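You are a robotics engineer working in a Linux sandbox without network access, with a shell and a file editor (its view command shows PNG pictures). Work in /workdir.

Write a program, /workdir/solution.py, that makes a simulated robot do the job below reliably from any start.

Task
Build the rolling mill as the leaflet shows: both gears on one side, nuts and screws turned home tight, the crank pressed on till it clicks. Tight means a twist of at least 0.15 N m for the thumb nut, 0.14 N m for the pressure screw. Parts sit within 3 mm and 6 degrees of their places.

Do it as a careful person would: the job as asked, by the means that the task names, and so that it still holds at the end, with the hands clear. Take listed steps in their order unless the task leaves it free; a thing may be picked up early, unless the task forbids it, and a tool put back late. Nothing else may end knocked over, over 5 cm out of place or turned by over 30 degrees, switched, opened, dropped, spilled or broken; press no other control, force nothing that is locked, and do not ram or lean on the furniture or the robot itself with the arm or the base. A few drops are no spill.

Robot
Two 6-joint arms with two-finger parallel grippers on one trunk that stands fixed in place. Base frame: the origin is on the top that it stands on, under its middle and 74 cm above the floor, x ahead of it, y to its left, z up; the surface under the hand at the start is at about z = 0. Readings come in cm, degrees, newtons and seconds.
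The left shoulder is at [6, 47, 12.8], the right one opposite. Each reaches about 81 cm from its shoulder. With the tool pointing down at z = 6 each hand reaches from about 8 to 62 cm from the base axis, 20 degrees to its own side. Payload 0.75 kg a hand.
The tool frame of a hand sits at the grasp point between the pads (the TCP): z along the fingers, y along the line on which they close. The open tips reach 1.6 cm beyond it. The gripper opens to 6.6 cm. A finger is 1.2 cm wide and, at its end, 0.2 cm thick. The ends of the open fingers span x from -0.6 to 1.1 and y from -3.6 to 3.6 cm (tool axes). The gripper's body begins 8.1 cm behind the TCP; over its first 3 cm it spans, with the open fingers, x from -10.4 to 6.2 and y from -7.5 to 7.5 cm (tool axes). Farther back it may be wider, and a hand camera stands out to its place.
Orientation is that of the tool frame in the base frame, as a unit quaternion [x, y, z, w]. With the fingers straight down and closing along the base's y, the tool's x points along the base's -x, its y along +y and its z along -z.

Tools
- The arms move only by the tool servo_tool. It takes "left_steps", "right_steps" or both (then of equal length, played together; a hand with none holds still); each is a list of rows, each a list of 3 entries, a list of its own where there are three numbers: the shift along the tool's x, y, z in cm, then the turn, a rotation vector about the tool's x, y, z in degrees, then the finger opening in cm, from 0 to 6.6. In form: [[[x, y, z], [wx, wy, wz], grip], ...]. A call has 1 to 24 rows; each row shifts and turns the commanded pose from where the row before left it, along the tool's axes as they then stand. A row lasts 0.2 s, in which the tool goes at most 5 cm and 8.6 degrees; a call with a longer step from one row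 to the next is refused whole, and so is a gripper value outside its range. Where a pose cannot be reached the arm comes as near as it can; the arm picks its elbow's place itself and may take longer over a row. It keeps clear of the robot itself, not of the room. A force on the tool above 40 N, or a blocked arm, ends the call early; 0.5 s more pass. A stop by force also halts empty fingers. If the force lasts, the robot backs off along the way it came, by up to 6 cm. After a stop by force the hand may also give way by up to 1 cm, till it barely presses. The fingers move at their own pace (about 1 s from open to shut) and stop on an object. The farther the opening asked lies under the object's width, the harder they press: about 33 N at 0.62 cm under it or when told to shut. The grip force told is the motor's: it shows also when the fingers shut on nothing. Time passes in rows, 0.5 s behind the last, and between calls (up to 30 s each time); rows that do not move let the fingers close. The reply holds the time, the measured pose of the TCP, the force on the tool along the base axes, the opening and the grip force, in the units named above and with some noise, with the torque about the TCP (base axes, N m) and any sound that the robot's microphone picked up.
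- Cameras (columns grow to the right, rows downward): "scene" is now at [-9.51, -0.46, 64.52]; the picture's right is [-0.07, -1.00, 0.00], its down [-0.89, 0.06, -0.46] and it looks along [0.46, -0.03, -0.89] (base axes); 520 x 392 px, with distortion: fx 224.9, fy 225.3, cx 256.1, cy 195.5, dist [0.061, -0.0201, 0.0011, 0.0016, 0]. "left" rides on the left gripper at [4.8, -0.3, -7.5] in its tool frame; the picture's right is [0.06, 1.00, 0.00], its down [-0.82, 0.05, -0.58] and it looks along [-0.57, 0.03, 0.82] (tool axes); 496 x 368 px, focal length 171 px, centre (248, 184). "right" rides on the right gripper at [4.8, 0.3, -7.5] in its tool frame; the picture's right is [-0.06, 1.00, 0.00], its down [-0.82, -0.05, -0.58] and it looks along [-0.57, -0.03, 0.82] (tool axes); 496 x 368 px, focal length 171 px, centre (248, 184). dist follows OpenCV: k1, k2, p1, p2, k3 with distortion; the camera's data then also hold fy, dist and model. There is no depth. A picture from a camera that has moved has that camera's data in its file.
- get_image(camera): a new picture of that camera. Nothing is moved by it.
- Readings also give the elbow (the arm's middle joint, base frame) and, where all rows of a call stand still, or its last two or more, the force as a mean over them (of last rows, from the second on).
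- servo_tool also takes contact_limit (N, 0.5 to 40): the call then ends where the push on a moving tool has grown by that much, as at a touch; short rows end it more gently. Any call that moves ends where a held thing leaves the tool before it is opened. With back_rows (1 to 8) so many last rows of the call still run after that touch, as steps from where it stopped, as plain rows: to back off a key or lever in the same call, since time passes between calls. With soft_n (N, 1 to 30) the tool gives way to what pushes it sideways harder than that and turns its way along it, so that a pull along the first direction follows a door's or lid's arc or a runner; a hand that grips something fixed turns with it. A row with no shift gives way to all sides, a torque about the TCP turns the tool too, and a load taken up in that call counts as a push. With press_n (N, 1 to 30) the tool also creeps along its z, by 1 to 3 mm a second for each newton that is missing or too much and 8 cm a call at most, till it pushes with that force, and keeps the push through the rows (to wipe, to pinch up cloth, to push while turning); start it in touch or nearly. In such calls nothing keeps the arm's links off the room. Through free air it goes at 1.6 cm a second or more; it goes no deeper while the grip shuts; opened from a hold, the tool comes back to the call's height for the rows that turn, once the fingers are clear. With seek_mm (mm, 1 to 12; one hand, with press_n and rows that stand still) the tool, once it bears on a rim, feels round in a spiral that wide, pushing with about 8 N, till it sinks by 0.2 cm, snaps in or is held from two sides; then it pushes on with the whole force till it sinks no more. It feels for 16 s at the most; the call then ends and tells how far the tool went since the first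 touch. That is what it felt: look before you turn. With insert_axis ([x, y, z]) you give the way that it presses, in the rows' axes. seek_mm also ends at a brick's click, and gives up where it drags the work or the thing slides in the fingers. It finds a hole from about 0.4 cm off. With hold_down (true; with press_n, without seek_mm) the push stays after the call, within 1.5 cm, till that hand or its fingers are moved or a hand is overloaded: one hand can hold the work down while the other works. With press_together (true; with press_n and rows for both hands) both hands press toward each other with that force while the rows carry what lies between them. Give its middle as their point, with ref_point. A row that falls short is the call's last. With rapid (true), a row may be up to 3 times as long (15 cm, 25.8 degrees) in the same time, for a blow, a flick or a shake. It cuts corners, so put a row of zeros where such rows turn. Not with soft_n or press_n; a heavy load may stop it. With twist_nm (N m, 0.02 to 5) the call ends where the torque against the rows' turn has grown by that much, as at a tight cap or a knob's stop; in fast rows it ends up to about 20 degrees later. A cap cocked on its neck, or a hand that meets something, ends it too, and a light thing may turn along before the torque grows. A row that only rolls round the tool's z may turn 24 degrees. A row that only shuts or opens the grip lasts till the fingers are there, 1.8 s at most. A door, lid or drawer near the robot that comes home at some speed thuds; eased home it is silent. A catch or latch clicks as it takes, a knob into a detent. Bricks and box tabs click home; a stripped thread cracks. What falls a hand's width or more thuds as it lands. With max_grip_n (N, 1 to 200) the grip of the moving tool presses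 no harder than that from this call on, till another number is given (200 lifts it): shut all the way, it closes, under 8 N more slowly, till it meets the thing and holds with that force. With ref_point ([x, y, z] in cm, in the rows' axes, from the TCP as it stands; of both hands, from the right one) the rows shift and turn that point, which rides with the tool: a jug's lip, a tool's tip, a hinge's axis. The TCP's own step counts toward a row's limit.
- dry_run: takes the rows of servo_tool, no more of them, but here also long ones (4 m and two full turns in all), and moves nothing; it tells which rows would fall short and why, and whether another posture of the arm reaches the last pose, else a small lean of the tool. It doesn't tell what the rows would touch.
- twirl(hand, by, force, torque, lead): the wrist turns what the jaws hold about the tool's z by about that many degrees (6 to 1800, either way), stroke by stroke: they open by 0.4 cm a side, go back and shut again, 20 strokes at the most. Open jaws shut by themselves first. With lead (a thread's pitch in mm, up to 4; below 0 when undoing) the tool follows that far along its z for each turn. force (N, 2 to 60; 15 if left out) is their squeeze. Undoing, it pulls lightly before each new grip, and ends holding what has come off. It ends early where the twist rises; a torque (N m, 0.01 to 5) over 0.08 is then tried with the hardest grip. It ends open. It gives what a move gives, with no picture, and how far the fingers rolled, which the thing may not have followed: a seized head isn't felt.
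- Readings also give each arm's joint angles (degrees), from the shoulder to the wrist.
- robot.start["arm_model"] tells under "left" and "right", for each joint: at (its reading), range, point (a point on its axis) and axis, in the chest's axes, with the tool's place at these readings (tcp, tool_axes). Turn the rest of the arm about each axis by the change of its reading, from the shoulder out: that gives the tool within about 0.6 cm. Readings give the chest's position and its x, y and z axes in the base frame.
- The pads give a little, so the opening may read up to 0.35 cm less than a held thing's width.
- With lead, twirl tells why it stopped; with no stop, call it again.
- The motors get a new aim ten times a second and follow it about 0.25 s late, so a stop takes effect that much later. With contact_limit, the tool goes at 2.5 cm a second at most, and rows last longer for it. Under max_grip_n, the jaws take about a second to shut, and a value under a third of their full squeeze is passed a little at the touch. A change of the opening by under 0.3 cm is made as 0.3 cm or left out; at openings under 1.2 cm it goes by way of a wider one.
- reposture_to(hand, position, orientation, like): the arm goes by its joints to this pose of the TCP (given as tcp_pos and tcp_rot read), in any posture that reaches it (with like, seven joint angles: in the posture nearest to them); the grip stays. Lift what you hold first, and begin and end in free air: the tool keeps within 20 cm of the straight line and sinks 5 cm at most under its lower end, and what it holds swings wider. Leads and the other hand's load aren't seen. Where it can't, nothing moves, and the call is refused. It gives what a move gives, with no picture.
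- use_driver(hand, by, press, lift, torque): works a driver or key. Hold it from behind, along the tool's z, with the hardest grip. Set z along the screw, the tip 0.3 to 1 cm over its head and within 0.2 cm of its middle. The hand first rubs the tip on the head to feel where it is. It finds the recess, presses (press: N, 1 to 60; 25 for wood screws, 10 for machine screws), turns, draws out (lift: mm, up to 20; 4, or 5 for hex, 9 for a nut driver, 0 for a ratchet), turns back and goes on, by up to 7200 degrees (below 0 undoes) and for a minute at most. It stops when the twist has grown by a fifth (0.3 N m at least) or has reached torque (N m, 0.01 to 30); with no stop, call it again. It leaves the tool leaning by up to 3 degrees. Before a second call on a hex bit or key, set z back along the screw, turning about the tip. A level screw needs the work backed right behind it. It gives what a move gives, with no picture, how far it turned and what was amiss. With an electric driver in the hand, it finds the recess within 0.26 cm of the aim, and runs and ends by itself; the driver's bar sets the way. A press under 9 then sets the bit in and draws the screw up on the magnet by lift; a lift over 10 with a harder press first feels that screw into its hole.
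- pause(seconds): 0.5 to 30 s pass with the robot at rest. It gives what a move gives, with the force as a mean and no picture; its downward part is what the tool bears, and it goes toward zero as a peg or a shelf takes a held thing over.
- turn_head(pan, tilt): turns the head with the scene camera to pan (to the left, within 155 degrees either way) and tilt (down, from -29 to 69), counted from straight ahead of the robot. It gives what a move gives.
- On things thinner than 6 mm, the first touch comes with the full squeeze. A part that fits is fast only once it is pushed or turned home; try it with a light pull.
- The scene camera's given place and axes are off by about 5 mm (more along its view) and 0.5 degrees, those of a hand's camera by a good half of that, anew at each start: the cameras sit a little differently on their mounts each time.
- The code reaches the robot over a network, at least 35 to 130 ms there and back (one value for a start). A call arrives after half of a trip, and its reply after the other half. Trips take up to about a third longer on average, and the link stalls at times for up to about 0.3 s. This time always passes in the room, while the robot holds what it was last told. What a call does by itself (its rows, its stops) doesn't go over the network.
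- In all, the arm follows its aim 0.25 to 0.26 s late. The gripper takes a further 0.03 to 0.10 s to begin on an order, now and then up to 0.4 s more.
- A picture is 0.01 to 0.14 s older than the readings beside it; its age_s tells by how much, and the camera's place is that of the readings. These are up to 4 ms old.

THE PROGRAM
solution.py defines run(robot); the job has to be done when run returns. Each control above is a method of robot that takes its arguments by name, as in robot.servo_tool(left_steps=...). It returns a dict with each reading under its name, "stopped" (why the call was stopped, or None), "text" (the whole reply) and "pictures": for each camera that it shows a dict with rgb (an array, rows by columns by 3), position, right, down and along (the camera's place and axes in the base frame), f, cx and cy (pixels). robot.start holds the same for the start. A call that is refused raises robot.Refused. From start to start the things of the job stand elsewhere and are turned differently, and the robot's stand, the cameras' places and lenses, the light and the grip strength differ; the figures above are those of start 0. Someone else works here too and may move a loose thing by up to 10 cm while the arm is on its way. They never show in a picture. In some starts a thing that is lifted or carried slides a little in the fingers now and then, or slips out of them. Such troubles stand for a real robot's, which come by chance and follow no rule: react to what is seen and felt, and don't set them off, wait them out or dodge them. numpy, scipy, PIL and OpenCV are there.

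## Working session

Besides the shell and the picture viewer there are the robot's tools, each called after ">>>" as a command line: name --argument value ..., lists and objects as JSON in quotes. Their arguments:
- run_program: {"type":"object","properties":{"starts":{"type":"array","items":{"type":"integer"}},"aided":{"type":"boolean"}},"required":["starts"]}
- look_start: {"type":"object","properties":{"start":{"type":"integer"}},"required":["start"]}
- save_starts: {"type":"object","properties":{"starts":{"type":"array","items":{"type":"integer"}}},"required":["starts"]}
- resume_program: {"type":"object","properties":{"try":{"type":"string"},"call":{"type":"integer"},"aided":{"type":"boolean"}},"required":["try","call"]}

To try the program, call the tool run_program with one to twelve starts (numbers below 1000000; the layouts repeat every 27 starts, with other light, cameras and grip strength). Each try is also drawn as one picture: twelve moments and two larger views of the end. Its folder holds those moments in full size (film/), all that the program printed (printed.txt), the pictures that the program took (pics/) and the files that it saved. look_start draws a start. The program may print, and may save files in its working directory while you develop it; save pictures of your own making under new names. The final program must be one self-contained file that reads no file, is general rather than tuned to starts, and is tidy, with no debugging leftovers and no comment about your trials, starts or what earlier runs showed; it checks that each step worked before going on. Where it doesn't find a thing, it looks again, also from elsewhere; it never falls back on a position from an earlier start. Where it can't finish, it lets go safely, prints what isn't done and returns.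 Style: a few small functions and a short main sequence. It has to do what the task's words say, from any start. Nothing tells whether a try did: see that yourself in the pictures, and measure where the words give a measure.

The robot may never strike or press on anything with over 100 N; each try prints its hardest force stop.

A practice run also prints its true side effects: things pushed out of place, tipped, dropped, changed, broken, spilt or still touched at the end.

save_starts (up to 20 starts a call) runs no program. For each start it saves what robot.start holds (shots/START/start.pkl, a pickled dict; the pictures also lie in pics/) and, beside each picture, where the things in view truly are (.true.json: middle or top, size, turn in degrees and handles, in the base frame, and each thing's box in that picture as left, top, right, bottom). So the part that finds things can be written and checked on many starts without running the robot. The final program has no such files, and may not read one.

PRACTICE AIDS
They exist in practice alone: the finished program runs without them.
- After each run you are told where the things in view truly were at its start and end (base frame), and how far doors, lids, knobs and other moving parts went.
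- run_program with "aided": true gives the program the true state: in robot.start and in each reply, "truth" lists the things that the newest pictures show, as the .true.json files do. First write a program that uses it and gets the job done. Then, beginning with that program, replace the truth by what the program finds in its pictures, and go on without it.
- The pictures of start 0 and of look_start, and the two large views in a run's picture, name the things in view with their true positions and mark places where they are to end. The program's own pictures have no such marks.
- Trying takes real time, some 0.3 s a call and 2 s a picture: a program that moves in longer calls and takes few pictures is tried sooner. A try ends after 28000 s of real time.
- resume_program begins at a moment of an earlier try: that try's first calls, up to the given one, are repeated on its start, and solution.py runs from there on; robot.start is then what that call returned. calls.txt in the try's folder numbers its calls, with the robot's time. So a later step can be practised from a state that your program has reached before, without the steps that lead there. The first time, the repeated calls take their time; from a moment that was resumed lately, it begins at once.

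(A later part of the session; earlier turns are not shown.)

```bash
cd /workdir; cat src/c_vision.py src/d_arm.py
```

```text
# ---------------------------------------------------------------- pictures

# A small colour model: from a pixel's hue and brightness, against the table's, to the shares of the eight materials.
COLOUR_FEATURES = np.float32([
    [-.66, -1.02, .15, -2.14, -.24, 2.08, -.43, .54, -.76, -1.68],
    [-5.58, .26, -3.41, -2.01, -2.01, -2.85, .44, -3.97, -1.71, 1.7],
    [1.7, 4.19, -3.28, 1.7, 4.33, -2.11, 7.15, -4.34, -8.34, -.98],
    [.3, 2.56, -4, -1.13, -.14, -.8, -2.15, -2.46, -.17, -.78],
    [-.51, .3, -.3, .07, -.3, .31, .08, .46, .3, .28],
    [.12, .42, -.41, .18, .21, .03, -.2, 0, .2, -.36],
])
COLOUR_CLASSES = np.float32([
    [-2.5, 5, 3.4, -.5, -3.5, -1.7, -5.2, 2.1, -6.2, -3.9],
    [0, -2.7, -2.3, -.9, 1.2, 4.6, 2.3, -2.8, 1.6, 1.3],
    [-3.1, -1.7, -4.3, 1.4, .1, 1, -2.3, -3.8, -.1, 3.6],
    [-2.3, -4.9, -1.7, 1.3, -1.5, -2.5, -1.3, 1.9, 2.1, 1.6],
    [2.7, .6, 2.3, 1.7, -.1, 1.6, 4.6, -.2, 1.7, .7],
    [3.2, 1.9, 2.1, -4, 2.3, -.7, .7, .9, -.7, -1],
    [1.5, 1.3, -2.3, -.6, 4.6, -1, .9, -.4, -.8, -.7],
    [.5, .5, 2.9, 1.5, -3.1, -1.4, .3, 2.3, 2.4, -1.6],
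])


def colour_shares(image, wood):
    r, g, b = np.float32(np.log(image + 4) - wood).reshape(-1, 3).T
    light = np.float32([1, 3 * (wood[0] - wood[2] - .4), 3 * (wood.mean() - 4.8)]) @ COLOUR_FEATURES[[0, 4, 5]]
    hidden = COLOUR_FEATURES[1:4].T @ [r - b, 2 * r - 3 * g + b, (r + g + b) / 3] + light[:, None]
    odds = np.exp(COLOUR_CLASSES @ np.tanh(hidden))
    return (odds / odds.sum(0)).reshape(8, *image.shape[:2])


def sample(image, uv):
    uv = np.asarray(uv, np.float32)
    values = cv2.remap(image, uv.reshape(len(uv), -1, 2), None, cv2.INTER_LINEAR)
    return values.reshape(uv.shape[:-1] + image.shape[2:])


class Picture:
    """A picture with its camera's pose T; `free` marks the pixels that the hand does not cover."""

    def __init__(self, data):
        R = Rotation.from_matrix(np.c_[data['right'], data['down'], data['along']]).as_matrix()
        self.T, self.rgb = pose(data['position'], R), data['rgb']
        self.f = np.array([data['f'], data.get('fy', data['f'])])
        self.c = np.array([data['cx'], data['cy']]) - .5
        self.dist = np.array(data.get('dist', np.zeros(5)), float)
        self.smooth = cv2.GaussianBlur(self.rgb.astype(np.float32), (0, 0), .6)
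        self.free = np.ones(self.rgb.shape[:2], np.uint8)
        self.shares = None

    def wood_tone(self):
        """The colour of the lit table top, against which all other colours are judged."""
        uv = self.project(np.mgrid[0:45:.5, -40:40:.5, :1].reshape(3, -1).T)[:, None]
        tone = np.log(sample(self.smooth, uv)[sample(self.free, uv) > 0] + 4)
        tone = tone[np.abs(tone[:, 0] - tone[:, 2] - .65) < .55]
        return np.median(tone[tone.mean(1) > np.percentile(tone.mean(1), 60)], 0)

    def read_colours(self, wood):
        """Nothing can be told of black parts in front of the black robot."""
        self.shares = colour_shares(self.smooth, wood)
        self.shares[BLACK, self.silhouette(SHAPES['robot'].solids, pose()) > 0] = .5

    def project(self, points):
        p = (points - self.T[:3, 3]) @ self.T[:3, :3]
        xy = p[:, :2] / np.maximum(p[:, 2:], .1)
        if self.dist.any():
            k1, k2, p1, p2, _ = self.dist
            r = np.minimum((xy ** 2).sum(1, keepdims=True), 4)
            xy = xy * (1 + r * (k1 + r * k2) + 2 * xy @ [[p2], [p1]]) + r * [p2, p1]
        return xy * self.f + self.c

    def sees(self, points):
        return sample(self.free, self.project(points)[:, None])[:, 0] > 0

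    def paint(self, shape, T):
        """The shape's colour at each pixel of a window round it (-1 beside it), and the window's corner."""
        points = move(T, shape.corners)
        uv = self.project(points).clip(-400, 900)
        corner, cuts = np.floor(uv.min(0)) - 4, np.cumsum([0] + [len(s) for s in shape.solids])
        window = np.full((np.ceil(uv.max(0)) - corner + 5).astype(int)[::-1], -1, np.int16)
        pixels = np.round((uv - corner) * 8).astype(np.int32)
        for k in np.argsort(-np.add.reduceat(norm(points - self.T[:3, 3]), cuts[:-1]) / np.diff(cuts)):
            cv2.fillConvexPoly(window, cv2.convexHull(pixels[cuts[k]:cuts[k + 1]]), int(shape.colours[k]), shift=3)
        return window, corner

    def silhouette(self, solids, T):
        mask = np.zeros_like(self.free)
        for corners in solids:
            points = move(T, corners)
            if ((points - self.T[:3, 3]) @ self.T[:3, 2]).max() > .3:
                uv = np.round(self.project(points).clip(-3000, 3000) * 8).astype(np.int32)
                cv2.fillConvexPoly(mask, cv2.convexHull(uv), 1, shift=3)
        return mask

    def crop(self, corner, size, colours):
        """A window of the free pixels and of these colours' shares."""
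        return [cv2.warpAffine(layer, np.c_[np.eye(2), -corner], tuple(map(int, size[::-1])), flags=cv2.INTER_NEAREST)
                for layer in [self.free] + [self.shares[colour] for colour in colours]]

    def votes(self, shape, T, offsets):
        """For each offset of the shape: the pixels in it that have its colour, less those that have not."""
        window, corner = self.paint(shape, T)
        centre = move(T, shape.centre)
        shifts = self.project(centre + offsets) - self.project(centre[None])
        r = min(int(np.abs(shifts).max()) + 1, 80)
        free, *shares = self.crop(corner - r, np.add(window.shape, 2 * r), set(shape.colours))
        total = sum(cv2.matchTemplate((2 * share - 1) * free, np.float32(window == colour), cv2.TM_CCORR)
                    for colour, share in zip(set(shape.colours), shares))
        return sample(total, shifts[:, None] + r)[:, 0]

    def outline(self, shape, T, others=()):
        """The shape's visible edge points, their pixels, their outward normals there and which are rims."""
        eye = self.T[:3, 3]
        edges, rim = shape.seen_from(move(inv(T), eye))
        if not len(edges):
            return np.zeros((0, 3)), np.zeros((0, 2)), np.zeros((0, 2)), rim
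        p, t, n1, n2 = edges.transpose(1, 0, 2)
        uv, along, out = (self.project(move(T, p + .05 * d)) for d in (0, t, n1 + n2))
        normals = unit(along - uv) @ [[0, 1], [-1, 0]]
        normals *= np.where((normals * (out - uv)).sum(1) < 0, -1, 1)[:, None]
        depth = (move(T, p) - eye) @ self.T[:3, 2]
        ok = (depth > 1) & (norm(along - uv) * depth > .01 * self.f[0]) & self.sees(move(T, p))
        for other in others:
            ok &= ~other.shape.hides(move(inv(other.T), eye), move(inv(other.T) @ T, p))
        return p[ok], uv[ok], normals[ok], rim[ok]

    def nearest_edges(self, uv, normals, rim, colours, reach):
        """How far along each normal the nearest step in the picture lies, and how clear it is (0 to 1)."""
        r = max(2.5 * reach, 2)
        d = np.arange(-r - 1.5, r + 1.51, .5)
        lines = uv[:, None] + d[:, None] * normals[:, None]
        side = (normals @ [[0, 1], [-1, 0]])[:, None]
        profile = sum(sample(self.smooth, lines + k * side) for k in (-1, 0, 1)) / 3
        g = norm(profile[:, 3:-1] - profile[:, 1:-3]) * (sample(self.free, lines[:, 2:-2]) > 0)
        before, here, after = g[:, :-2], g[:, 1:-1], g[:, 2:]
        clear = (here >= after) * (here > before) * here ** 2 / (here ** 2 + 25)
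        weight = np.exp(-.3 * (d[3:-3] / reach) ** 2)
        if self.shares is not None:
            own = sum(sample(self.shares[colour], lines) for colour in set(colours))
            weight = weight * (1 + 3 * rim[:, None] * (own[:, :-6] - own[:, 6:]).clip(-.2, 1))
        k = np.arange(len(uv)), (clear * weight).argmax(1)
        fine = .25 * (before - after)[k] / np.minimum((before - 2 * here + after)[k], -1e-6)
        return d[3:-3][k[1]] + fine.clip(-.5, .5), clear[k]


Fit = namedtuple('Fit', 'T match evidence')  # match: the share of rims found; evidence: all edges found, less those missed


def fit(pictures, shape, T, spread=(2, 2, 2, .15, .15, .15), reaches=(4, 3, 2, 1.5, 1, 1), others=(), pivot=None):
    """Moves the shape from about T onto the pictures' edges. The spread of its shift and turn is along the pivot's axes."""
    P = inv(T) @ (pose(move(T, shape.centre)) if pivot is None else pivot)
    start, prior = T @ P, np.diag(1 / np.square(spread))
    for reach in reaches:
        rows = []
        for picture in pictures:
            p, uv, normals, rim = picture.outline(shape, T, others)
            if len(p):
                C, p = inv(picture.T) @ T @ P, move(inv(P), p)
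                seen = move(C, p)
                a = normals * picture.f / seen[:, 2:]
                G = np.c_[a, -(a * seen[:, :2]).sum(1) / seen[:, 2]] @ C[:3, :3]
                rows.append((np.c_[G, np.cross(p, G)], *picture.nearest_edges(uv, normals, rim, shape.colours, reach), rim))
        if sum(row[3].sum() for row in rows) < 10:
            return Fit(T, 0, 0)
        J, gap, clear, rim = map(np.concatenate, zip(*rows))
        off, step = untwist(inv(start) @ T @ P), np.zeros(6)
        for _ in range(4):
            weight = clear / (reach ** 2 + ((gap - J @ step) / .4) ** 2)
            step = np.linalg.solve(J.T @ (J * weight[:, None]) + prior, J.T @ (weight * gap) - prior @ off)
        T = T @ P @ twist(step) @ inv(P)
    miss = np.abs(gap - J @ step)
    return Fit(T, np.mean((clear * (miss < .7))[rim]), np.sum(clear * (miss < 1) - .25) / (shape.girth * len(pictures)))


def contrast(pictures, shape, T):
    """How much more of the shape's colours there is in its outline than round it, up to 1."""
    sums = np.zeros((2, 2))
    for picture in pictures:
        window, corner = picture.paint(shape, T)
        free, *shares = picture.crop(corner, window.shape, set(shape.colours))
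        near, far = (cv2.dilate(np.uint8(window >= 0), np.ones((k, k), np.uint8)) for k in (3, 9))
        own = sum(share * (window == colour) for colour, share in zip(set(shape.colours), shares))
        sums += [[(mask * free * values).sum(), (mask * free).sum()]
                 for mask, values in ((window >= 0, own), (far - near, sum(shares)))]
    return np.subtract(*(sums[:, 0] / (sums[:, 1] + 1)))


def score(pictures, shape, found):
    return (found.evidence + contrast(pictures, shape, found.T)) / 2


def lattice(reach, step):
    return np.stack(np.meshgrid(*(np.arange(-(r // step), r // step + 1) * step for r in reach)), -1).reshape(-1, 3)


def best_pose(pictures, shape, guesses, offsets, keep=4, **options):
    """Tries each guess with each offset by its colours and fits the best of them. Gives pose and score."""
    votes = np.array([sum(picture.votes(shape, T, offsets) for picture in pictures) for T in guesses])
    fits = [fit(pictures, shape, pose(offsets[votes[k].argmax()]) @ guesses[k], **options)
            for k in np.argsort(-votes.max(1))[:keep]]
    return max(((f.T, score(pictures, shape, f)) for f in fits), key=lambda found: found[1])


def colour_spots(pictures, colours, size, grid, known):
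    """The places in a grid that most pictures show in these colours, the likeliest first, besides the known solids."""
    points, total, weights = grid.reshape(-1, 3), 0, 0
    for picture in pictures:
        uv = picture.project(points).reshape(len(grid), -1, 2)
        explained = picture.silhouette(known, pose())
        weight = sample(picture.free * (1 - cv2.dilate(explained, np.ones((5, 5), np.uint8))), uv).ravel()
        weight = weight / np.maximum(norm(points - picture.T[:3, 3]), 20) ** 3
        total, weights = total + weight * sample(picture.shares[colours].sum(0), uv).ravel(), weights + weight
    value = (total / (weights + .3 * 20. ** -3)) ** 2
    value = ndimage.gaussian_filter(value.reshape(grid.shape[:3]), size / norm(points[1] - points[0]), mode='constant')
    peaks = np.flatnonzero((value == ndimage.maximum_filter(value, 5)) & (value > .08))
    return points[peaks[np.argsort(-value.ravel()[peaks])]]

# ---------------------------------------------------------------- the arms

UPPER_ARM, FOREARM, HAND, ELBOW_OFFSET = 30.594, 30., 19.97, np.arctan(.2)
LOWEST, HIGHEST, SLACK = np.radians([[-170, -101, 24, -160, 9, -170], [170, 68, 176, 160, 124, 170], [2, 2, 9, 8, 3, 5]])
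DEAD_BAND, MOST_DROOP = np.radians([[.15, .62, .36, .15, .18, .2], [0, 1.5, 1.5, 0, .7, 0]])
CALIBRATION_SPREAD = np.r_[np.radians([1.2, .5, .5, 3, 2, 2.5]), .8, .6, .1, np.radians([.2, .2]),
                           .04, .04, .04, np.radians([.15, .15, .15])]
OPEN = 6.6
PAD, TIP, CAMERA = np.array([[.37, 0, .93], [.37, 0, 1.63], [4.8, 0, -7.5]])  # in the tool's axes


def about(axis, radians):
    return cv2.Rodrigues(axis * radians)[0]


def down(x, y, z, heading=0, lean=0):
    """A tool pose with the fingers down, leaning by `lean` toward `heading`, where its camera looks."""
    return shift(x, y, z) @ turn(z=heading) @ turn(y=180 - lean)


class Arm:
    """One arm. It learns where its tool truly is, and leads each joint through its friction."""

    def __init__(self, robot, side, last_seen):
        self.robot, self.side, self.sign, self.last_seen = robot, side, 1 if side == 'left' else -1, last_seen
        self.shoulder = np.add(robot.start['chest position'], robot.start['arm_model'][side]['point'][1])
        self.errors, self.sightings = np.zeros(len(CALIBRATION_SPREAD)), []
        self.note(robot.start)
        self.aim, self.goal, self.droop, self.way = self.q, self.q, np.zeros(6), np.zeros(6)
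        self.grip, self.load, self.width, self.wood = OPEN, None, 0, None
        self.told_mount = self.mount = inv(self.forward(self.q)) @ Picture(robot.start['pictures'][side]).T

    # Kinematics as read from the motors.

    def forward(self, q):
        waist, forearm = about(Z, q[0]), about(Y, q[1] + q[2])
        wrist = self.elbow(q) + waist @ forearm[:, 2] * FOREARM
        R = waist @ forearm @ about(Z, q[3]) @ about(Y, q[4]) @ about(Z, q[5])
        return pose(wrist + HAND * R[:, 2], R)

    def elbow(self, q):
        return self.shoulder + about(Z, q[0]) @ about(Y, q[1] + ELBOW_OFFSET)[:, 2] * UPPER_ARM

    def backward(self, T, near):
        """The joint angles for a tool pose, with the wrist turned like `near`."""
        x, y, z = wrist = T[:3, 3] - HAND * T[:3, 2] - self.shoulder
        bend = np.arccos(np.clip((wrist @ wrist - UPPER_ARM ** 2 - FOREARM ** 2) / (2 * UPPER_ARM * FOREARM), -1, 1))
        lift = np.arctan2(np.hypot(x, y), z) - np.arctan2(FOREARM * np.sin(bend), UPPER_ARM + FOREARM * np.cos(bend))
        R = (about(Z, np.arctan2(y, x)) @ about(Y, lift + bend)).T @ T[:3, :3]
        sign = 1 if R[0, 2] * np.cos(near[3]) + R[1, 2] * np.sin(near[3]) >= 0 else -1
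        roll, pitch = np.arctan2(sign * R[1, 2], sign * R[0, 2]), sign * np.arccos(np.clip(R[2, 2], -1, 1))
        rest = (about(Z, roll) @ about(Y, pitch)).T @ R
        return np.array([np.arctan2(y, x), lift - ELBOW_OFFSET, bend + ELBOW_OFFSET, roll, pitch,
                         np.arctan2(rest[1, 0], rest[0, 0])])

    # True kinematics: the joints' zero errors, their sag and a shift of the base are added.

    def joint_errors(self, q, errors):
        reach = np.sin(q[1] + q[2])
        return errors[:6] + np.r_[0, errors[9] * (reach + np.sin(q[1] + ELBOW_OFFSET) - 1.3), errors[10] * (reach - .8), 0, 0, 0]

    def tool_at(self, q, errors):
        return pose(errors[6:9]) @ self.forward(q + self.joint_errors(q, errors))

    def camera_at(self, q, errors):
        return self.tool_at(q, errors) @ self.mount @ twist(errors[11:])

    def joints_for(self, T, near=np.zeros(6)):
        q = self.backward(pose(-self.errors[6:9]) @ T, near)
        return q - self.joint_errors(q - self.errors[:6], self.errors)

    def within_reach(self, q, slack=0):
        """Inside the joints' ranges or no farther out than now, with the left elbow kept in from the wall."""
        inside = (np.minimum(LOWEST, self.goal - .01) + slack < q) & (q < np.maximum(HIGHEST, self.goal + .01) - slack)
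        wall = max(abs(self.shoulder[1]) + 8, self.elbow(self.goal)[1] + .2) - 25 * np.min(slack).clip(max=0)
        return inside.all() and self.elbow(q)[1] < wall

    def gap_to_base(self, q, points):
        """How far points of the hand are from the space round the arm's base that the robot keeps it out of."""
        x, y, z = (move(self.forward(q), points) - self.shoulder * (1 - Z)).T
        return np.max([np.hypot(x, y) - 11.2, .25 * x - .97 * self.sign * y - 10.05, z - 9], 0).min()

    @property
    def tool(self):
        return self.tool_at(self.q, self.errors)

    def calibrate(self, q, camera, at):
        """Learns the errors from one more true camera pose, which was measured on a thing at `at`."""
        self.sightings.append((q, inv(camera) @ pose(at), pose(-np.array(at))))

        def misfit(errors):
            gaps = [untwist(A @ self.camera_at(joints, errors) @ B) for joints, B, A in self.sightings]
            return np.r_[np.ravel(gaps / np.repeat([.05, .004], 3)), errors / CALIBRATION_SPREAD]
        self.errors = least_squares(misfit, self.errors, x_scale=CALIBRATION_SPREAD, loss='soft_l1', f_scale=2,
                                    max_nfev=6).x

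    # Readings and pictures.

    def note(self, reply):
        self.reply, self.opening = reply, reply[self.side + '_opening']
        T = pose(reply[self.side + '_tcp_pos'], Rotation.from_quat(reply[self.side + '_tcp_rot']).as_matrix())
        self.q = self.backward(T, np.radians(reply[self.side + '_joint angles'][1:]) * -self.sign)
        return reply

    def look(self):
        picture = Picture(self.robot.get_image(camera=self.side)['pictures'][self.side])
        picture.q = self.backward(picture.T @ inv(self.told_mount), self.q)
        picture.T, picture.tool = self.camera_at(picture.q, self.errors), self.tool_at(picture.q, self.errors)
        covered = picture.silhouette(fingers(self.opening), picture.T @ inv(self.mount))
        covered[310:] = 1
        picture.free = cv2.erode(1 - covered, np.ones((5, 5), np.uint8), borderValue=0)
        self.wood = picture.wood_tone() if self.wood is None else self.wood
        picture.read_colours(self.wood)
        return picture

    def find_mount(self):
        """Measures where the camera truly sits on the hand, from the open fingers' edges."""
        picture = self.look()
        picture.T, picture.free, picture.shares = self.mount, np.ones_like(picture.free), None
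        hand, match, _ = fit([picture], fingertips(self.opening), pose(), (.3, .3, .3, .004, .004, .004),
                          (10, 8, 8, 6, 6, 4, 3, 2, 1.5, 1, 1), pivot=pose())
        self.mount = inv(hand) @ self.mount
        return match

    # Motion.

    def line(self, start, T, step):
        """Joint angles along the straight way from the joint angles `start` to the tool pose T."""
        end, begin = self.joints_for(T, start), self.tool_at(start, self.errors)[:3, 3]
        count = int(max(norm(T[:3, 3] - begin) / step, np.degrees(np.abs(end - start)).max() / min(6, 4 * step))) + 1
        path = []
        for t in np.arange(1, count + 1) / count:
            q = start + t * (end - start)
            path.append(self.joints_for(pose(begin + t * (T[:3, 3] - begin), self.tool_at(q, self.errors)[:3, :3]), q))
        return path

    def path(self, start, poses, step):
        path = [start]
        for T in poses:
            path += self.line(path[-1], T, step)
        return path[1:]

    def rows_to(self, aim):
        """The servo rows that take the commanded pose to these joint angles."""
        start, end = self.forward(self.aim), self.forward(aim)
        d = untwist(inv(start) @ end)
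        count = int(max(norm(d[:3]) / 4.9, np.degrees(norm(d[3:])) / 8.5)) + 1
        self.aim = aim
        return [[(about(d[3:], -k / count) @ d[:3] / count).tolist(), np.degrees(d[3:] / count).tolist(), self.grip]
                for k in range(count)]

    def follow(self, path, learn=1, **options):
        """Moves through joint angles and learns from the miss: a small one is droop, the rest lies in the commanded pose."""
        rows, rest = [], self.droop - np.clip(self.droop, -MOST_DROOP, MOST_DROOP)
        self.aim, self.droop = self.aim + rest, self.droop - rest
        for q in path:
            self.way = np.clip(self.way + np.degrees(q - self.goal) / .15, -1, 1)
            rows += self.rows_to(q - self.droop + DEAD_BAND * self.way)
            self.goal = q
        arrived = self.play(rows, **options)
        if learn and arrived:
            self.droop, self.goal = self.droop + learn * np.clip(self.q - self.goal, -.04, .04), self.q
        self.check_load()
        return arrived

    def play(self, rows, **options):
        """Tells whether all rows ran in full. If not, the robot has set the commanded pose to where the arm got."""
        for k in range(0, len(rows), 24):
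            reply = self.note(self.robot.servo_tool(**{self.side + '_steps': rows[k:k + 24]}, **options))
            if reply['stopped'] or 'out of reach' in reply['text']:
                self.aim, self.goal, self.way = self.q - self.droop * (not reply['stopped']), self.q, np.zeros(6)
                return False
        return True

    def go(self, *poses, step=3., **options):
        path = self.path(self.goal, poses, step)
        if not all(self.within_reach(q, -.02) for q in path):
            raise Trouble(f'the {self.side} arm cannot reach there')
        return self.follow(path, **options)

    def set_grip(self, opening, **options):
        self.grip = float(np.clip(opening, 0, OPEN))
        self.play([[[0, 0, 0], [0, 0, 0], self.grip]], **options)

    def roll(self, degrees, rate=24, **options):
        """Turns the last joint alone. Tells whether it got there."""
        count = int(abs(degrees) / rate) + 1
        self.aim, self.goal = (q + [0, 0, 0, 0, 0, np.radians(degrees)] for q in (self.aim, self.goal))
        return self.play([[[0, 0, 0], [0, 0, degrees / count], self.grip]] * count, **options)

    def twist(self):
        """The torque against a turn to the right about the fingers."""
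        return -self.tool[:3, 2] @ self.reply[self.side + '_moment']

    def offset(self, T):
        """How far the load, or else the pads, are from where the tool pose T would have them."""
        return ((self.tool - T) @ np.r_[self.load.T[:3, 3] if self.load else PAD, 1])[:3]

    def aim_at(self, T, way, tolerance=.035):
        """Comes up to a pose along `way`, again and again till the joints' friction leaves the tool on that line."""
        side = unit(np.cross(way, T[:3, 3] - self.shoulder))
        for k in range(12):
            if not self.go(pose(.5 * side - 1.6 * way) @ T, pose(-.6 * way) @ T, T, step=.7, learn=max(.35, 1 / (k + 1))):
                raise Trouble(f'something stops the {self.side} arm')
            if norm(np.cross(self.offset(T), way)) < tolerance + .004 * k and abs(self.offset(T) @ way) < .15:
                return

    def holds(self, width):
        return abs(self.opening + .1 - width) < .35

    def check_load(self):
        if self.load:
            self.last_seen[self.load.kind] = self.tool[:3, 3]
        if self.load and not self.holds(self.width):
            kind, self.load, self.width = self.load.kind, self.load if self.opening > .3 else None, self.opening + .1
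            raise Trouble(f'the {kind} has slipped')
```

```bash
cd /workdir; cat src/e_find.py src/f_plan.py
```

```text
# ---------------------------------------------------------------- finding things

class Thing:
    def __init__(self, kind, T, score=1, shape=None):
        self.kind, self.shape, self.T, self.score = kind, shape or SHAPES[kind], T, score

    @property
    def centre(self):
        return move(self.T, self.shape.centre)

    def holds(self, points, margin=0):
        return self.shape.depth(move(inv(self.T), points)) > -margin


LEVEL, STILL = (2, 2, 2, 1e-4, 1e-4, .15), (.05, .05, .05, 1e-4, 1e-4, .003)
Look = namedtuple('Look', 'colours size mark ups alike')
LOOKS = {  # the colours, size and place of a patch that marks a part; what points up at rest; turns that change nothing
    'crank': Look([RED], .9, (6, 0, 4.6), [unit([-.2, 0, 1]), Y, -Y], [pose()]),
    'bridge': Look([TEAL, BRASS], 2, (0, 0, .7), [Z, -Z], spins(Z, 180)),
    'drive roller': Look([PALE], 1.2, (0, 0, 0), [Z], spins(Y, 15)),
    'top roller': Look([PALE], 1.2, (0, 0, 0), [Z], spins(Y, 15)),
    'bearing': Look([BRONZE], 1, (0, 0, 1.7), [Z, -Z, X, Y], spins(Z, 180)),
    'nut': Look([BRASS], .6, (0, 0, .8), [Z, -Z, X], spins(Z, 15)),
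    'block': Look([BLACK], .9, (0, 0, 1.4), [Z, -Z, X, Y, unit([.87, 0, 1])], spins(Z, 180)),
    'screw': Look([PALE, RED], .7, (0, 0, 5.3), [Z, -Z, X], spins(Z, 15)),
}


def raised(up):
    """The turn that makes this direction of a shape point up."""
    return inv(axes((0, 0, 0), up, Y if abs(up[1]) < .5 else Z))


def distinct(kind, poses):
    """These poses without those that are turned like an earlier one."""
    alike, kept = np.array(LOOKS[kind].alike)[:, :3, :3], []
    for T in poses:
        if all((T[:3, :3] @ alike * K[:3, :3]).sum((1, 2)).max() < 2.98 for K in kept):
            kept.append(T)
    return kept


def nearest_views(pictures, point, count=5):
    seeing = [p for p in pictures if p.sees(point + box(*[[-1.3, 1.3]] * 3)).all()]
    return sorted(seeing, key=lambda p: norm(p.T[:3, 3] - point))[:count]


def identify(kind, pictures, spot, *hints):
    """The pose that best explains a spot as this kind of part: at rest, or else tilted."""
    look, shape, views = LOOKS[kind], SHAPES[kind], nearest_views(pictures, spot)
    if not views:
        return Thing(kind, pose(spot), 0)
    reach = max(1.25, 1.5 * look.size)
    offsets = lattice((reach, reach, reach), reach / 4.1)
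    mark = pose(look.mark)
    rests = [distinct(kind, [pose(spot) @ S @ raised(up) @ inv(mark) for S in spins(Z, 15)]) for up in look.ups]
    found = [best_pose(views, shape, guesses, offsets, spread=LEVEL) for guesses in rests]
    T, plain = max(found, key=lambda f: f[1])
    tilts = [F @ mark @ turn(*RNG.normal(0, 20, 3)) @ inv(mark) for F, _ in found + [(T, 0)] * 3 for _ in range(20)]
    tilted, better = max(best_pose(views, shape, tilts, offsets / 2, 6), best_pose(views, shape, [T, *hints], offsets / 4),
                         key=lambda f: f[1])
    return Thing(kind, tilted, better) if better > plain + .05 else Thing(kind, T, plain)


def choose(kind, count, pictures, spots, known, least):
    """Up to so many parts of a kind at these spots, apart from each other and from known things."""
    found, best = [], []
    for spot in spots[:count + 5]:
        if not any(thing.holds([spot], .3)[0] and thing.score > .45 for thing in found):
            found.append(identify(kind, pictures, spot))
    for thing in sorted(found, key=lambda t: -t.score):
        taken = any(other.holds([thing.centre, move(thing.T, LOOKS[kind].mark)]).any() for other in known + best)
        if thing.score > least and not taken and move(thing.T, thing.shape.corners)[:, 2].min() > -.5:
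            best.append(thing)
    return best


def find(kind, count, pictures, known):
    """Up to so many parts of a kind on the table."""
    look, known = LOOKS[kind], [thing for thing in known if thing.shape.colours[0] not in (TABLE, WOOD)]
    grid = np.mgrid[-6:52:.5, -42:42:.5, .5:7.1:.5].transpose(1, 2, 3, 0)
    spots = colour_spots(pictures, look.colours, look.size, grid, [move(t.T, s) for t in known for s in t.shape.solids])
    parts = choose(kind, count, pictures, spots, known, .25)
    return [part for part in parts if move(part.T, part.shape.corners)[:, 2].min() < 1.6][:count]


def find_astray(kind, place, pictures, known):
    """A part that lies on the frame, out of its place."""
    look, grid = LOOKS[kind], np.mgrid[-11:11:.5, -12:12:.5, 2:21:.5].transpose(1, 2, 3, 0) + place[:3, 3] * (1 - Z)
    confusing = look.colours + [BRASS, BRONZE] * (BRASS in look.colours or BRONZE in look.colours)
    solids = [move(t.T, s) for t in known for s, colour in zip(t.shape.solids, t.shape.colours) if colour in confusing]
    spots = [move(place, look.mark) + Z, *colour_spots(pictures, look.colours, look.size, grid, solids)]
    return choose(kind, 1, pictures, spots, known, .4)[:1]


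def name_rollers(rollers, pictures):
    """The drive roller is the one with a splined end."""
    if len(rollers) < 2:
        return []
    spline = Shape(SHAPES['drive roller'].solids[-1:], PALE)
    top, drive = sorted(rollers, key=lambda r: contrast(nearest_views(pictures, move(r.T, spline.centre)), spline, r.T))
    return [top, Thing('drive roller', drive.T, drive.score)]


def is_gone(thing, pictures):
    views = nearest_views(pictures, thing.centre)
    return len(views) > 1 and best_pose(views, thing.shape, [thing.T], lattice((.3, .3, 0), .1))[1] < .25


def refind(thing, pictures, doubt, **options):
    """Fits a thing that is within about so many centimetres along each axis of where it is believed to be."""
    middle = pose(thing.centre)
    guesses = [middle @ turn(*RNG.normal(0, [doubt[2], doubt[2], 3 * doubt[0] - 2 * doubt[2]])) @ inv(middle) @ thing.T for _ in range(8)]
    T, _ = best_pose(pictures, thing.shape, guesses, lattice(doubt, doubt[0] / 6), reaches=(6, 4, 3, 2, 1.5, 1), **options)
    return max((fit(pictures, thing.shape, start, **options) for start in (T, thing.T)), key=lambda f: f.match + f.evidence)


FIXTURES = {  # where to search for the big things: middle and reach of the search, and turns
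    'frame': ((18, 0), (12, 12), range(-90, 90, 10)),
    'fittings board': ((14, -23), (8, 8), range(-180, 180, 10)),
    'roller board': ((14, 23), (8, 8), range(-180, 180, 10)),
    'leaflet': ((46, 0), (8, 24), range(-36, 37, 12)),
}


def find_fixture(kind, picture):
    middle, reach, yaws = FIXTURES[kind]
    guesses = [pose(p + [*middle, 0]) @ turn(z=yaw) for p in lattice((*reach, 0), 4) for yaw in yaws]
    return Thing(kind, *best_pose([picture], SHAPES[kind], guesses, lattice((2, 2, 0), .4), 999 if kind == 'leaflet' else 8,
                                  spread=(5, 5, 1e-3, 1e-4, 1e-4, .2), reaches=(8, 6, 4, 3, 2, 1, 1)))


# ---------------------------------------------------------------- planning

class Room:
    """Tells how far something is from a set of things."""

    def __init__(self, things):
        self.things, self.bodies = things, [(thing.shape, inv(thing.T), thing.centre) for thing in things]
        self.skin = np.vstack([move(thing.T, thing.shape.skin) for thing in things])

    def distance(self, points, enough=2.):
        for shape, back, centre in self.bodies:
            near = points[((points - centre) ** 2).sum(1) < (shape.radius + enough) ** 2]
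            if len(near):
                enough = min(enough, -shape.depth(move(back, near)).max())
        return enough

    def gap(self, shape, T):
        skin = move(inv(T), self.skin)
        skin = skin[((skin > shape.corners.min(0) - 2) & (skin < shape.corners.max(0) + 2)).all(1)]
        return self.distance(move(T, shape.skin), -shape.depth(skin).max(initial=-2))

    def arm_gap(self, arm, q, opening, load=None):
        """For the hand, what it holds and the forearm. An arm that cannot stand so has none."""
        if not arm.within_reach(q):
            return -9
        tool, shape = arm.tool_at(q, arm.errors), hand(round(opening, 1))
        forearm = self.distance(np.linspace(move(tool, -HAND * Z), arm.elbow(q), 8), 6) - 4
        return min(forearm, arm.gap_to_base(q, shape.skin), self.gap(shape, tool),
                   self.gap(load.shape, tool @ load.T) if load else 2)


PINCHES = {  # where the pads meet a part, the axis along which they close and its width there
    'bearing': [((1.25, 0, 2.85), Y, 2.7), ((0, 0, .55), Y, 2.7), ((0, 0, 1.9), X, 3.11), ((0, 1.1, 2.4), X, 3.8)],
    'block': [((0, 0, 1.95), Y, 2.7), ((0, 0, 1.75), X, 3.11)],
    'drive roller': [((0, .3, 0), X, 3.4)],
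    'top roller': [((0, .3, 0), X, 3.4)],
    'bridge': [((0, 0, 1.1), X, 2.72)],
    'nut': [((0, 0, 1.05), Y, 2.2), ((0, 0, 1.65), Y, 2.2), ((0, 0, .55), Y, 2.2)],
    'screw': [((0, 0, 5.4), Y, 3.), ((1.1, 0, 5.4), Z, 1.2), ((0, 0, 3), Y, .8), ((0, 0, 1.2), Y, .8)],
    'crank': [((0, 0, 1.3), Y, 2.34), ((6, 0, 3.8), X, 2.34), ((3, 0, 1.485), Z, .71)],
}
Grip = namedtuple('Grip', 'G width cost')  # G: the tool's pose in the part's axes
Hold = namedtuple('Hold', 'cost T opening')  # T: the part's pose, of those that are alike


@lru_cache(None)
def grips(kind):
    part = Room([Thing(kind, pose())])
    ways = []
    for rank, (point, closing, width) in enumerate(PINCHES[kind]):
        for lean, flip in product(spins(Y, 10), spins(Z, 180)):
            G = axes(point, np.roll(closing, 1), closing) @ lean @ flip @ pose(-PAD)
            in_view = move(inv(G), SHAPES[kind].centre)[0].clip(-1, 1)
            eye = move(G, CAMERA)
            shank_hidden = kind == 'screw' and SHAPES[kind].hides(eye, [[0, 0, 2.8] + .4 * unit(eye * (1 - Z))])[0]
            ways.append(Grip(G, width, .7 * rank + .2 * (1 - in_view) + 1.5 * shank_hidden))
    return [grip for grip in ways if part.gap(hand(round(grip.width + .3, 1)), grip.G) > 0]


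class Site:
    """Where a part lies or goes, `out` being its way out of there, and how it can be held there.

    The hand needs one of the `spares` in opening, the `least` gap to other things and room to draw `back`.
    All costs are weighed by `care`."""

    def __init__(self, kind, T, out, room, spares=(1.4,), least=.05, back=5.5, care=1, alike=None):
        self.kind, self.T, self.out, self.room = kind, T, out, room
        self.spares, self.least, self.back, self.care = spares, least, back, care
        self.poses, self.holds = T @ np.array(alike or LOOKS[kind].alike), {}
        G, costs = np.array([grip.G for grip in grips(kind)]), np.array([grip.cost for grip in grips(kind)])
        lean = np.degrees(np.arccos(np.clip(-G[:, :3, 2] @ self.poses[:, 2, :3].T, -1, 1)))
        slope = G[:, :3, 1] @ self.poses[:, 2, :3].T
        costs = (lean / 35) ** 2 + 8 * slope ** 2 + costs[:, None]
        self.costs = np.where((lean < 66) & (costs < 9), care * costs, np.inf)

    def clearance(self, arm, tool, opening):
        gap = 2
        for T in [tool @ shift(z=-self.back * k) for k in (0, 1, .3, .6)] + [pose(self.out * k / 3) @ tool for k in (1, 2, 3)]:
            q = arm.joints_for(T)
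            gap = min(gap, self.room.arm_gap(arm, q, opening)) if arm.within_reach(q, SLACK) else -9
            if gap < self.least:
                break
        return gap

    def hold(self, arm, k):
        """The best way for this arm to hold the part here in its grip number k."""
        if (arm, k) not in self.holds:
            grip, best, ways, usable = grips(self.kind)[k], Hold(np.inf, None, 0), [], self.costs[k] < np.inf
            for T, cost in zip(self.poses[usable], self.costs[k][usable]):
                q = arm.joints_for(pose(self.out) @ T @ grip.G)
                if arm.within_reach(q, SLACK):
                    strain = 3 * np.exp((SLACK - np.minimum(q - LOWEST, HIGHEST - q)) / .12).sum() + (q[5] / 6) ** 2
                    ways.append(Hold(cost + self.care * strain, T, 0))
            for way, (n, spare) in product(sorted(ways, key=lambda w: w.cost), enumerate(self.spares)):
                if way.cost + .3 * n < best.cost - .1:
                    gap = self.clearance(arm, way.T @ grip.G, grip.width + spare)
                    cost = way.cost + .3 * n + 5 * max(.35 - gap, 0) + 25 * max(.05 - gap, 0)
                    if gap >= self.least and cost < best.cost:
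                        best = Hold(cost, way.T, grip.width + spare)
            self.holds[arm, k] = best
        return self.holds[arm, k]


Carry = namedtuple('Carry', 'cost arm grip start end', defaults=[None] * 4)


def plan_carry(arms, first, second, limit):
    """The best arm and grip that fit both sites, if any cost less than the limit."""
    best, ahead = Carry(limit), second.costs.min(1)
    bounds = first.costs.min(1) + ahead
    for k, arm in product(np.argsort(bounds), arms):
        if bounds[k] < best.cost and first.hold(arm, k).cost + ahead[k] < best.cost:
            cost = first.hold(arm, k).cost + second.hold(arm, k).cost
            if cost < best.cost:
                best = Carry(cost, arm, grips(first.kind)[k], first.hold(arm, k), second.hold(arm, k))
    return best


def free_places(shape, turns, room, near):
    """Poses for a shape on the bare table: near a point and with room about them first, each in the next few turns."""
    clutter, turns = Room([thing for thing in room.things if thing.kind != 'table']), cycle(turns)
    spots = [(clutter.distance(p + box([0], [0], [.2, 6, 12]), 5), p) for p in lattice((20, 36, 0), 2) + [24, 0, 0]]
    spots = [p for free, p in sorted(spots, key=lambda s: norm(s[1] - near) - 3 * s[0]) if free > 2.5]
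    for spot in spots[:60]:
        for R in islice(turns, 3):
            T = pose(spot - np.r_[move(R, shape.centre)[:2], move(R, shape.corners)[:, 2].min()]) @ R
            if clutter.gap(shape, T) > 1.2:
                yield T


def resting_places(kind, room, near):
    """Poses in which a part stays when it is let go, the upright ones first."""
    for up in [up for up in LOOKS[kind].ups if up[2] >= 0 and not (kind == 'screw' and up[2])]:
        turns = [turn(z=k * 137.5) @ raised(up) for k in range(34)]
        yield from islice(free_places(SHAPES[kind], turns, room, near), 90)


def prospect(arms, site, goal):
    """The cost of holding a part at a site so that it could at least be turned as its goal needs."""
    ahead = goal.costs.min(1)
    return min(site.hold(arm, k).cost + ahead[k] for arm in arms for k in np.argsort(site.costs.min(1) + ahead)[:6])


def plan_stopover(arms, source, goal, limit):
    """The best carry to a place on the table from where the part can go on to its goal, or at least lies better."""
    best, patience = Carry(limit), np.inf
    for T in resting_places(source.kind, source.room, goal.T[:3, 3]):
        site, patience = Site(source.kind, T, 3 * Z, source.room), patience - 1
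        there = plan_carry(arms, source, site, best.cost - goal.costs.min())
        if there.arm:
            onward = plan_carry(arms, goal, site, min(best.cost - there.cost, 20))
            if onward.arm:
                best, patience = there._replace(cost=there.cost + onward.cost), min(patience, 20)
            elif there.cost + 20 < best.cost:
                best = min(best, there._replace(cost=there.cost + 20 + prospect(arms, site, goal)), key=lambda c: c.cost)
        if patience == 0:
            break
    return best


def plan_way(arm, room, goal, opening, load):
    """Tool poses that lead the arm to the goal clear of everything: over the top, if need be after random side steps."""
    start = arm.tool_at(arm.goal, arm.errors)
    ends = [(T[:3, 3], room.arm_gap(arm, arm.joints_for(T, q), opening, load)) for T, q in ((start, arm.goal), (goal, np.zeros(6)))]

    def clear(first, *poses):
        path = arm.path(arm.joints_for(first), poses, 1.2)
        for q in RNG.permutation(path):
            p = arm.tool_at(q, arm.errors)[:3, 3]
            if room.arm_gap(arm, q, opening, load) < min([margin] + [max(g, -1) - .15 + norm(p - at) / 8 for at, g in ends]):
                return False
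        return True

    for margin, growth in product((1.3, .8, .4) if ends[1][1] > -.3 else (), range(12)):
        if not growth:
            trees = [[start]], [[goal]]
        there, back = trees[0][-1], trees[1][-1]
        for z in np.arange(min(there[-1][2, 3], back[-1][2, 3]), 36, 3):
            top = [shift(z=z - T[2, 3]) @ T for T in (there[-1], back[-1]) if z > T[2, 3] + 1]
            if clear(there[-1], *top, back[-1]):
                return there[1:] + top + back[::-1]
        for ways in trees:
            for way in [ways[k] for k in RNG.integers(len(ways), size=30)]:
                via = pose(RNG.normal(2 * Z + 3 * unit(arm.shoulder - way[-1][:3, 3]), 3)) @ way[-1] @ turn(*RNG.normal(0, 8, 3))
                if clear(way[-1], via):
                    ways.append(way + [via])
                    break
    raise Trouble(f'the {arm.side} arm has no clear way')
```

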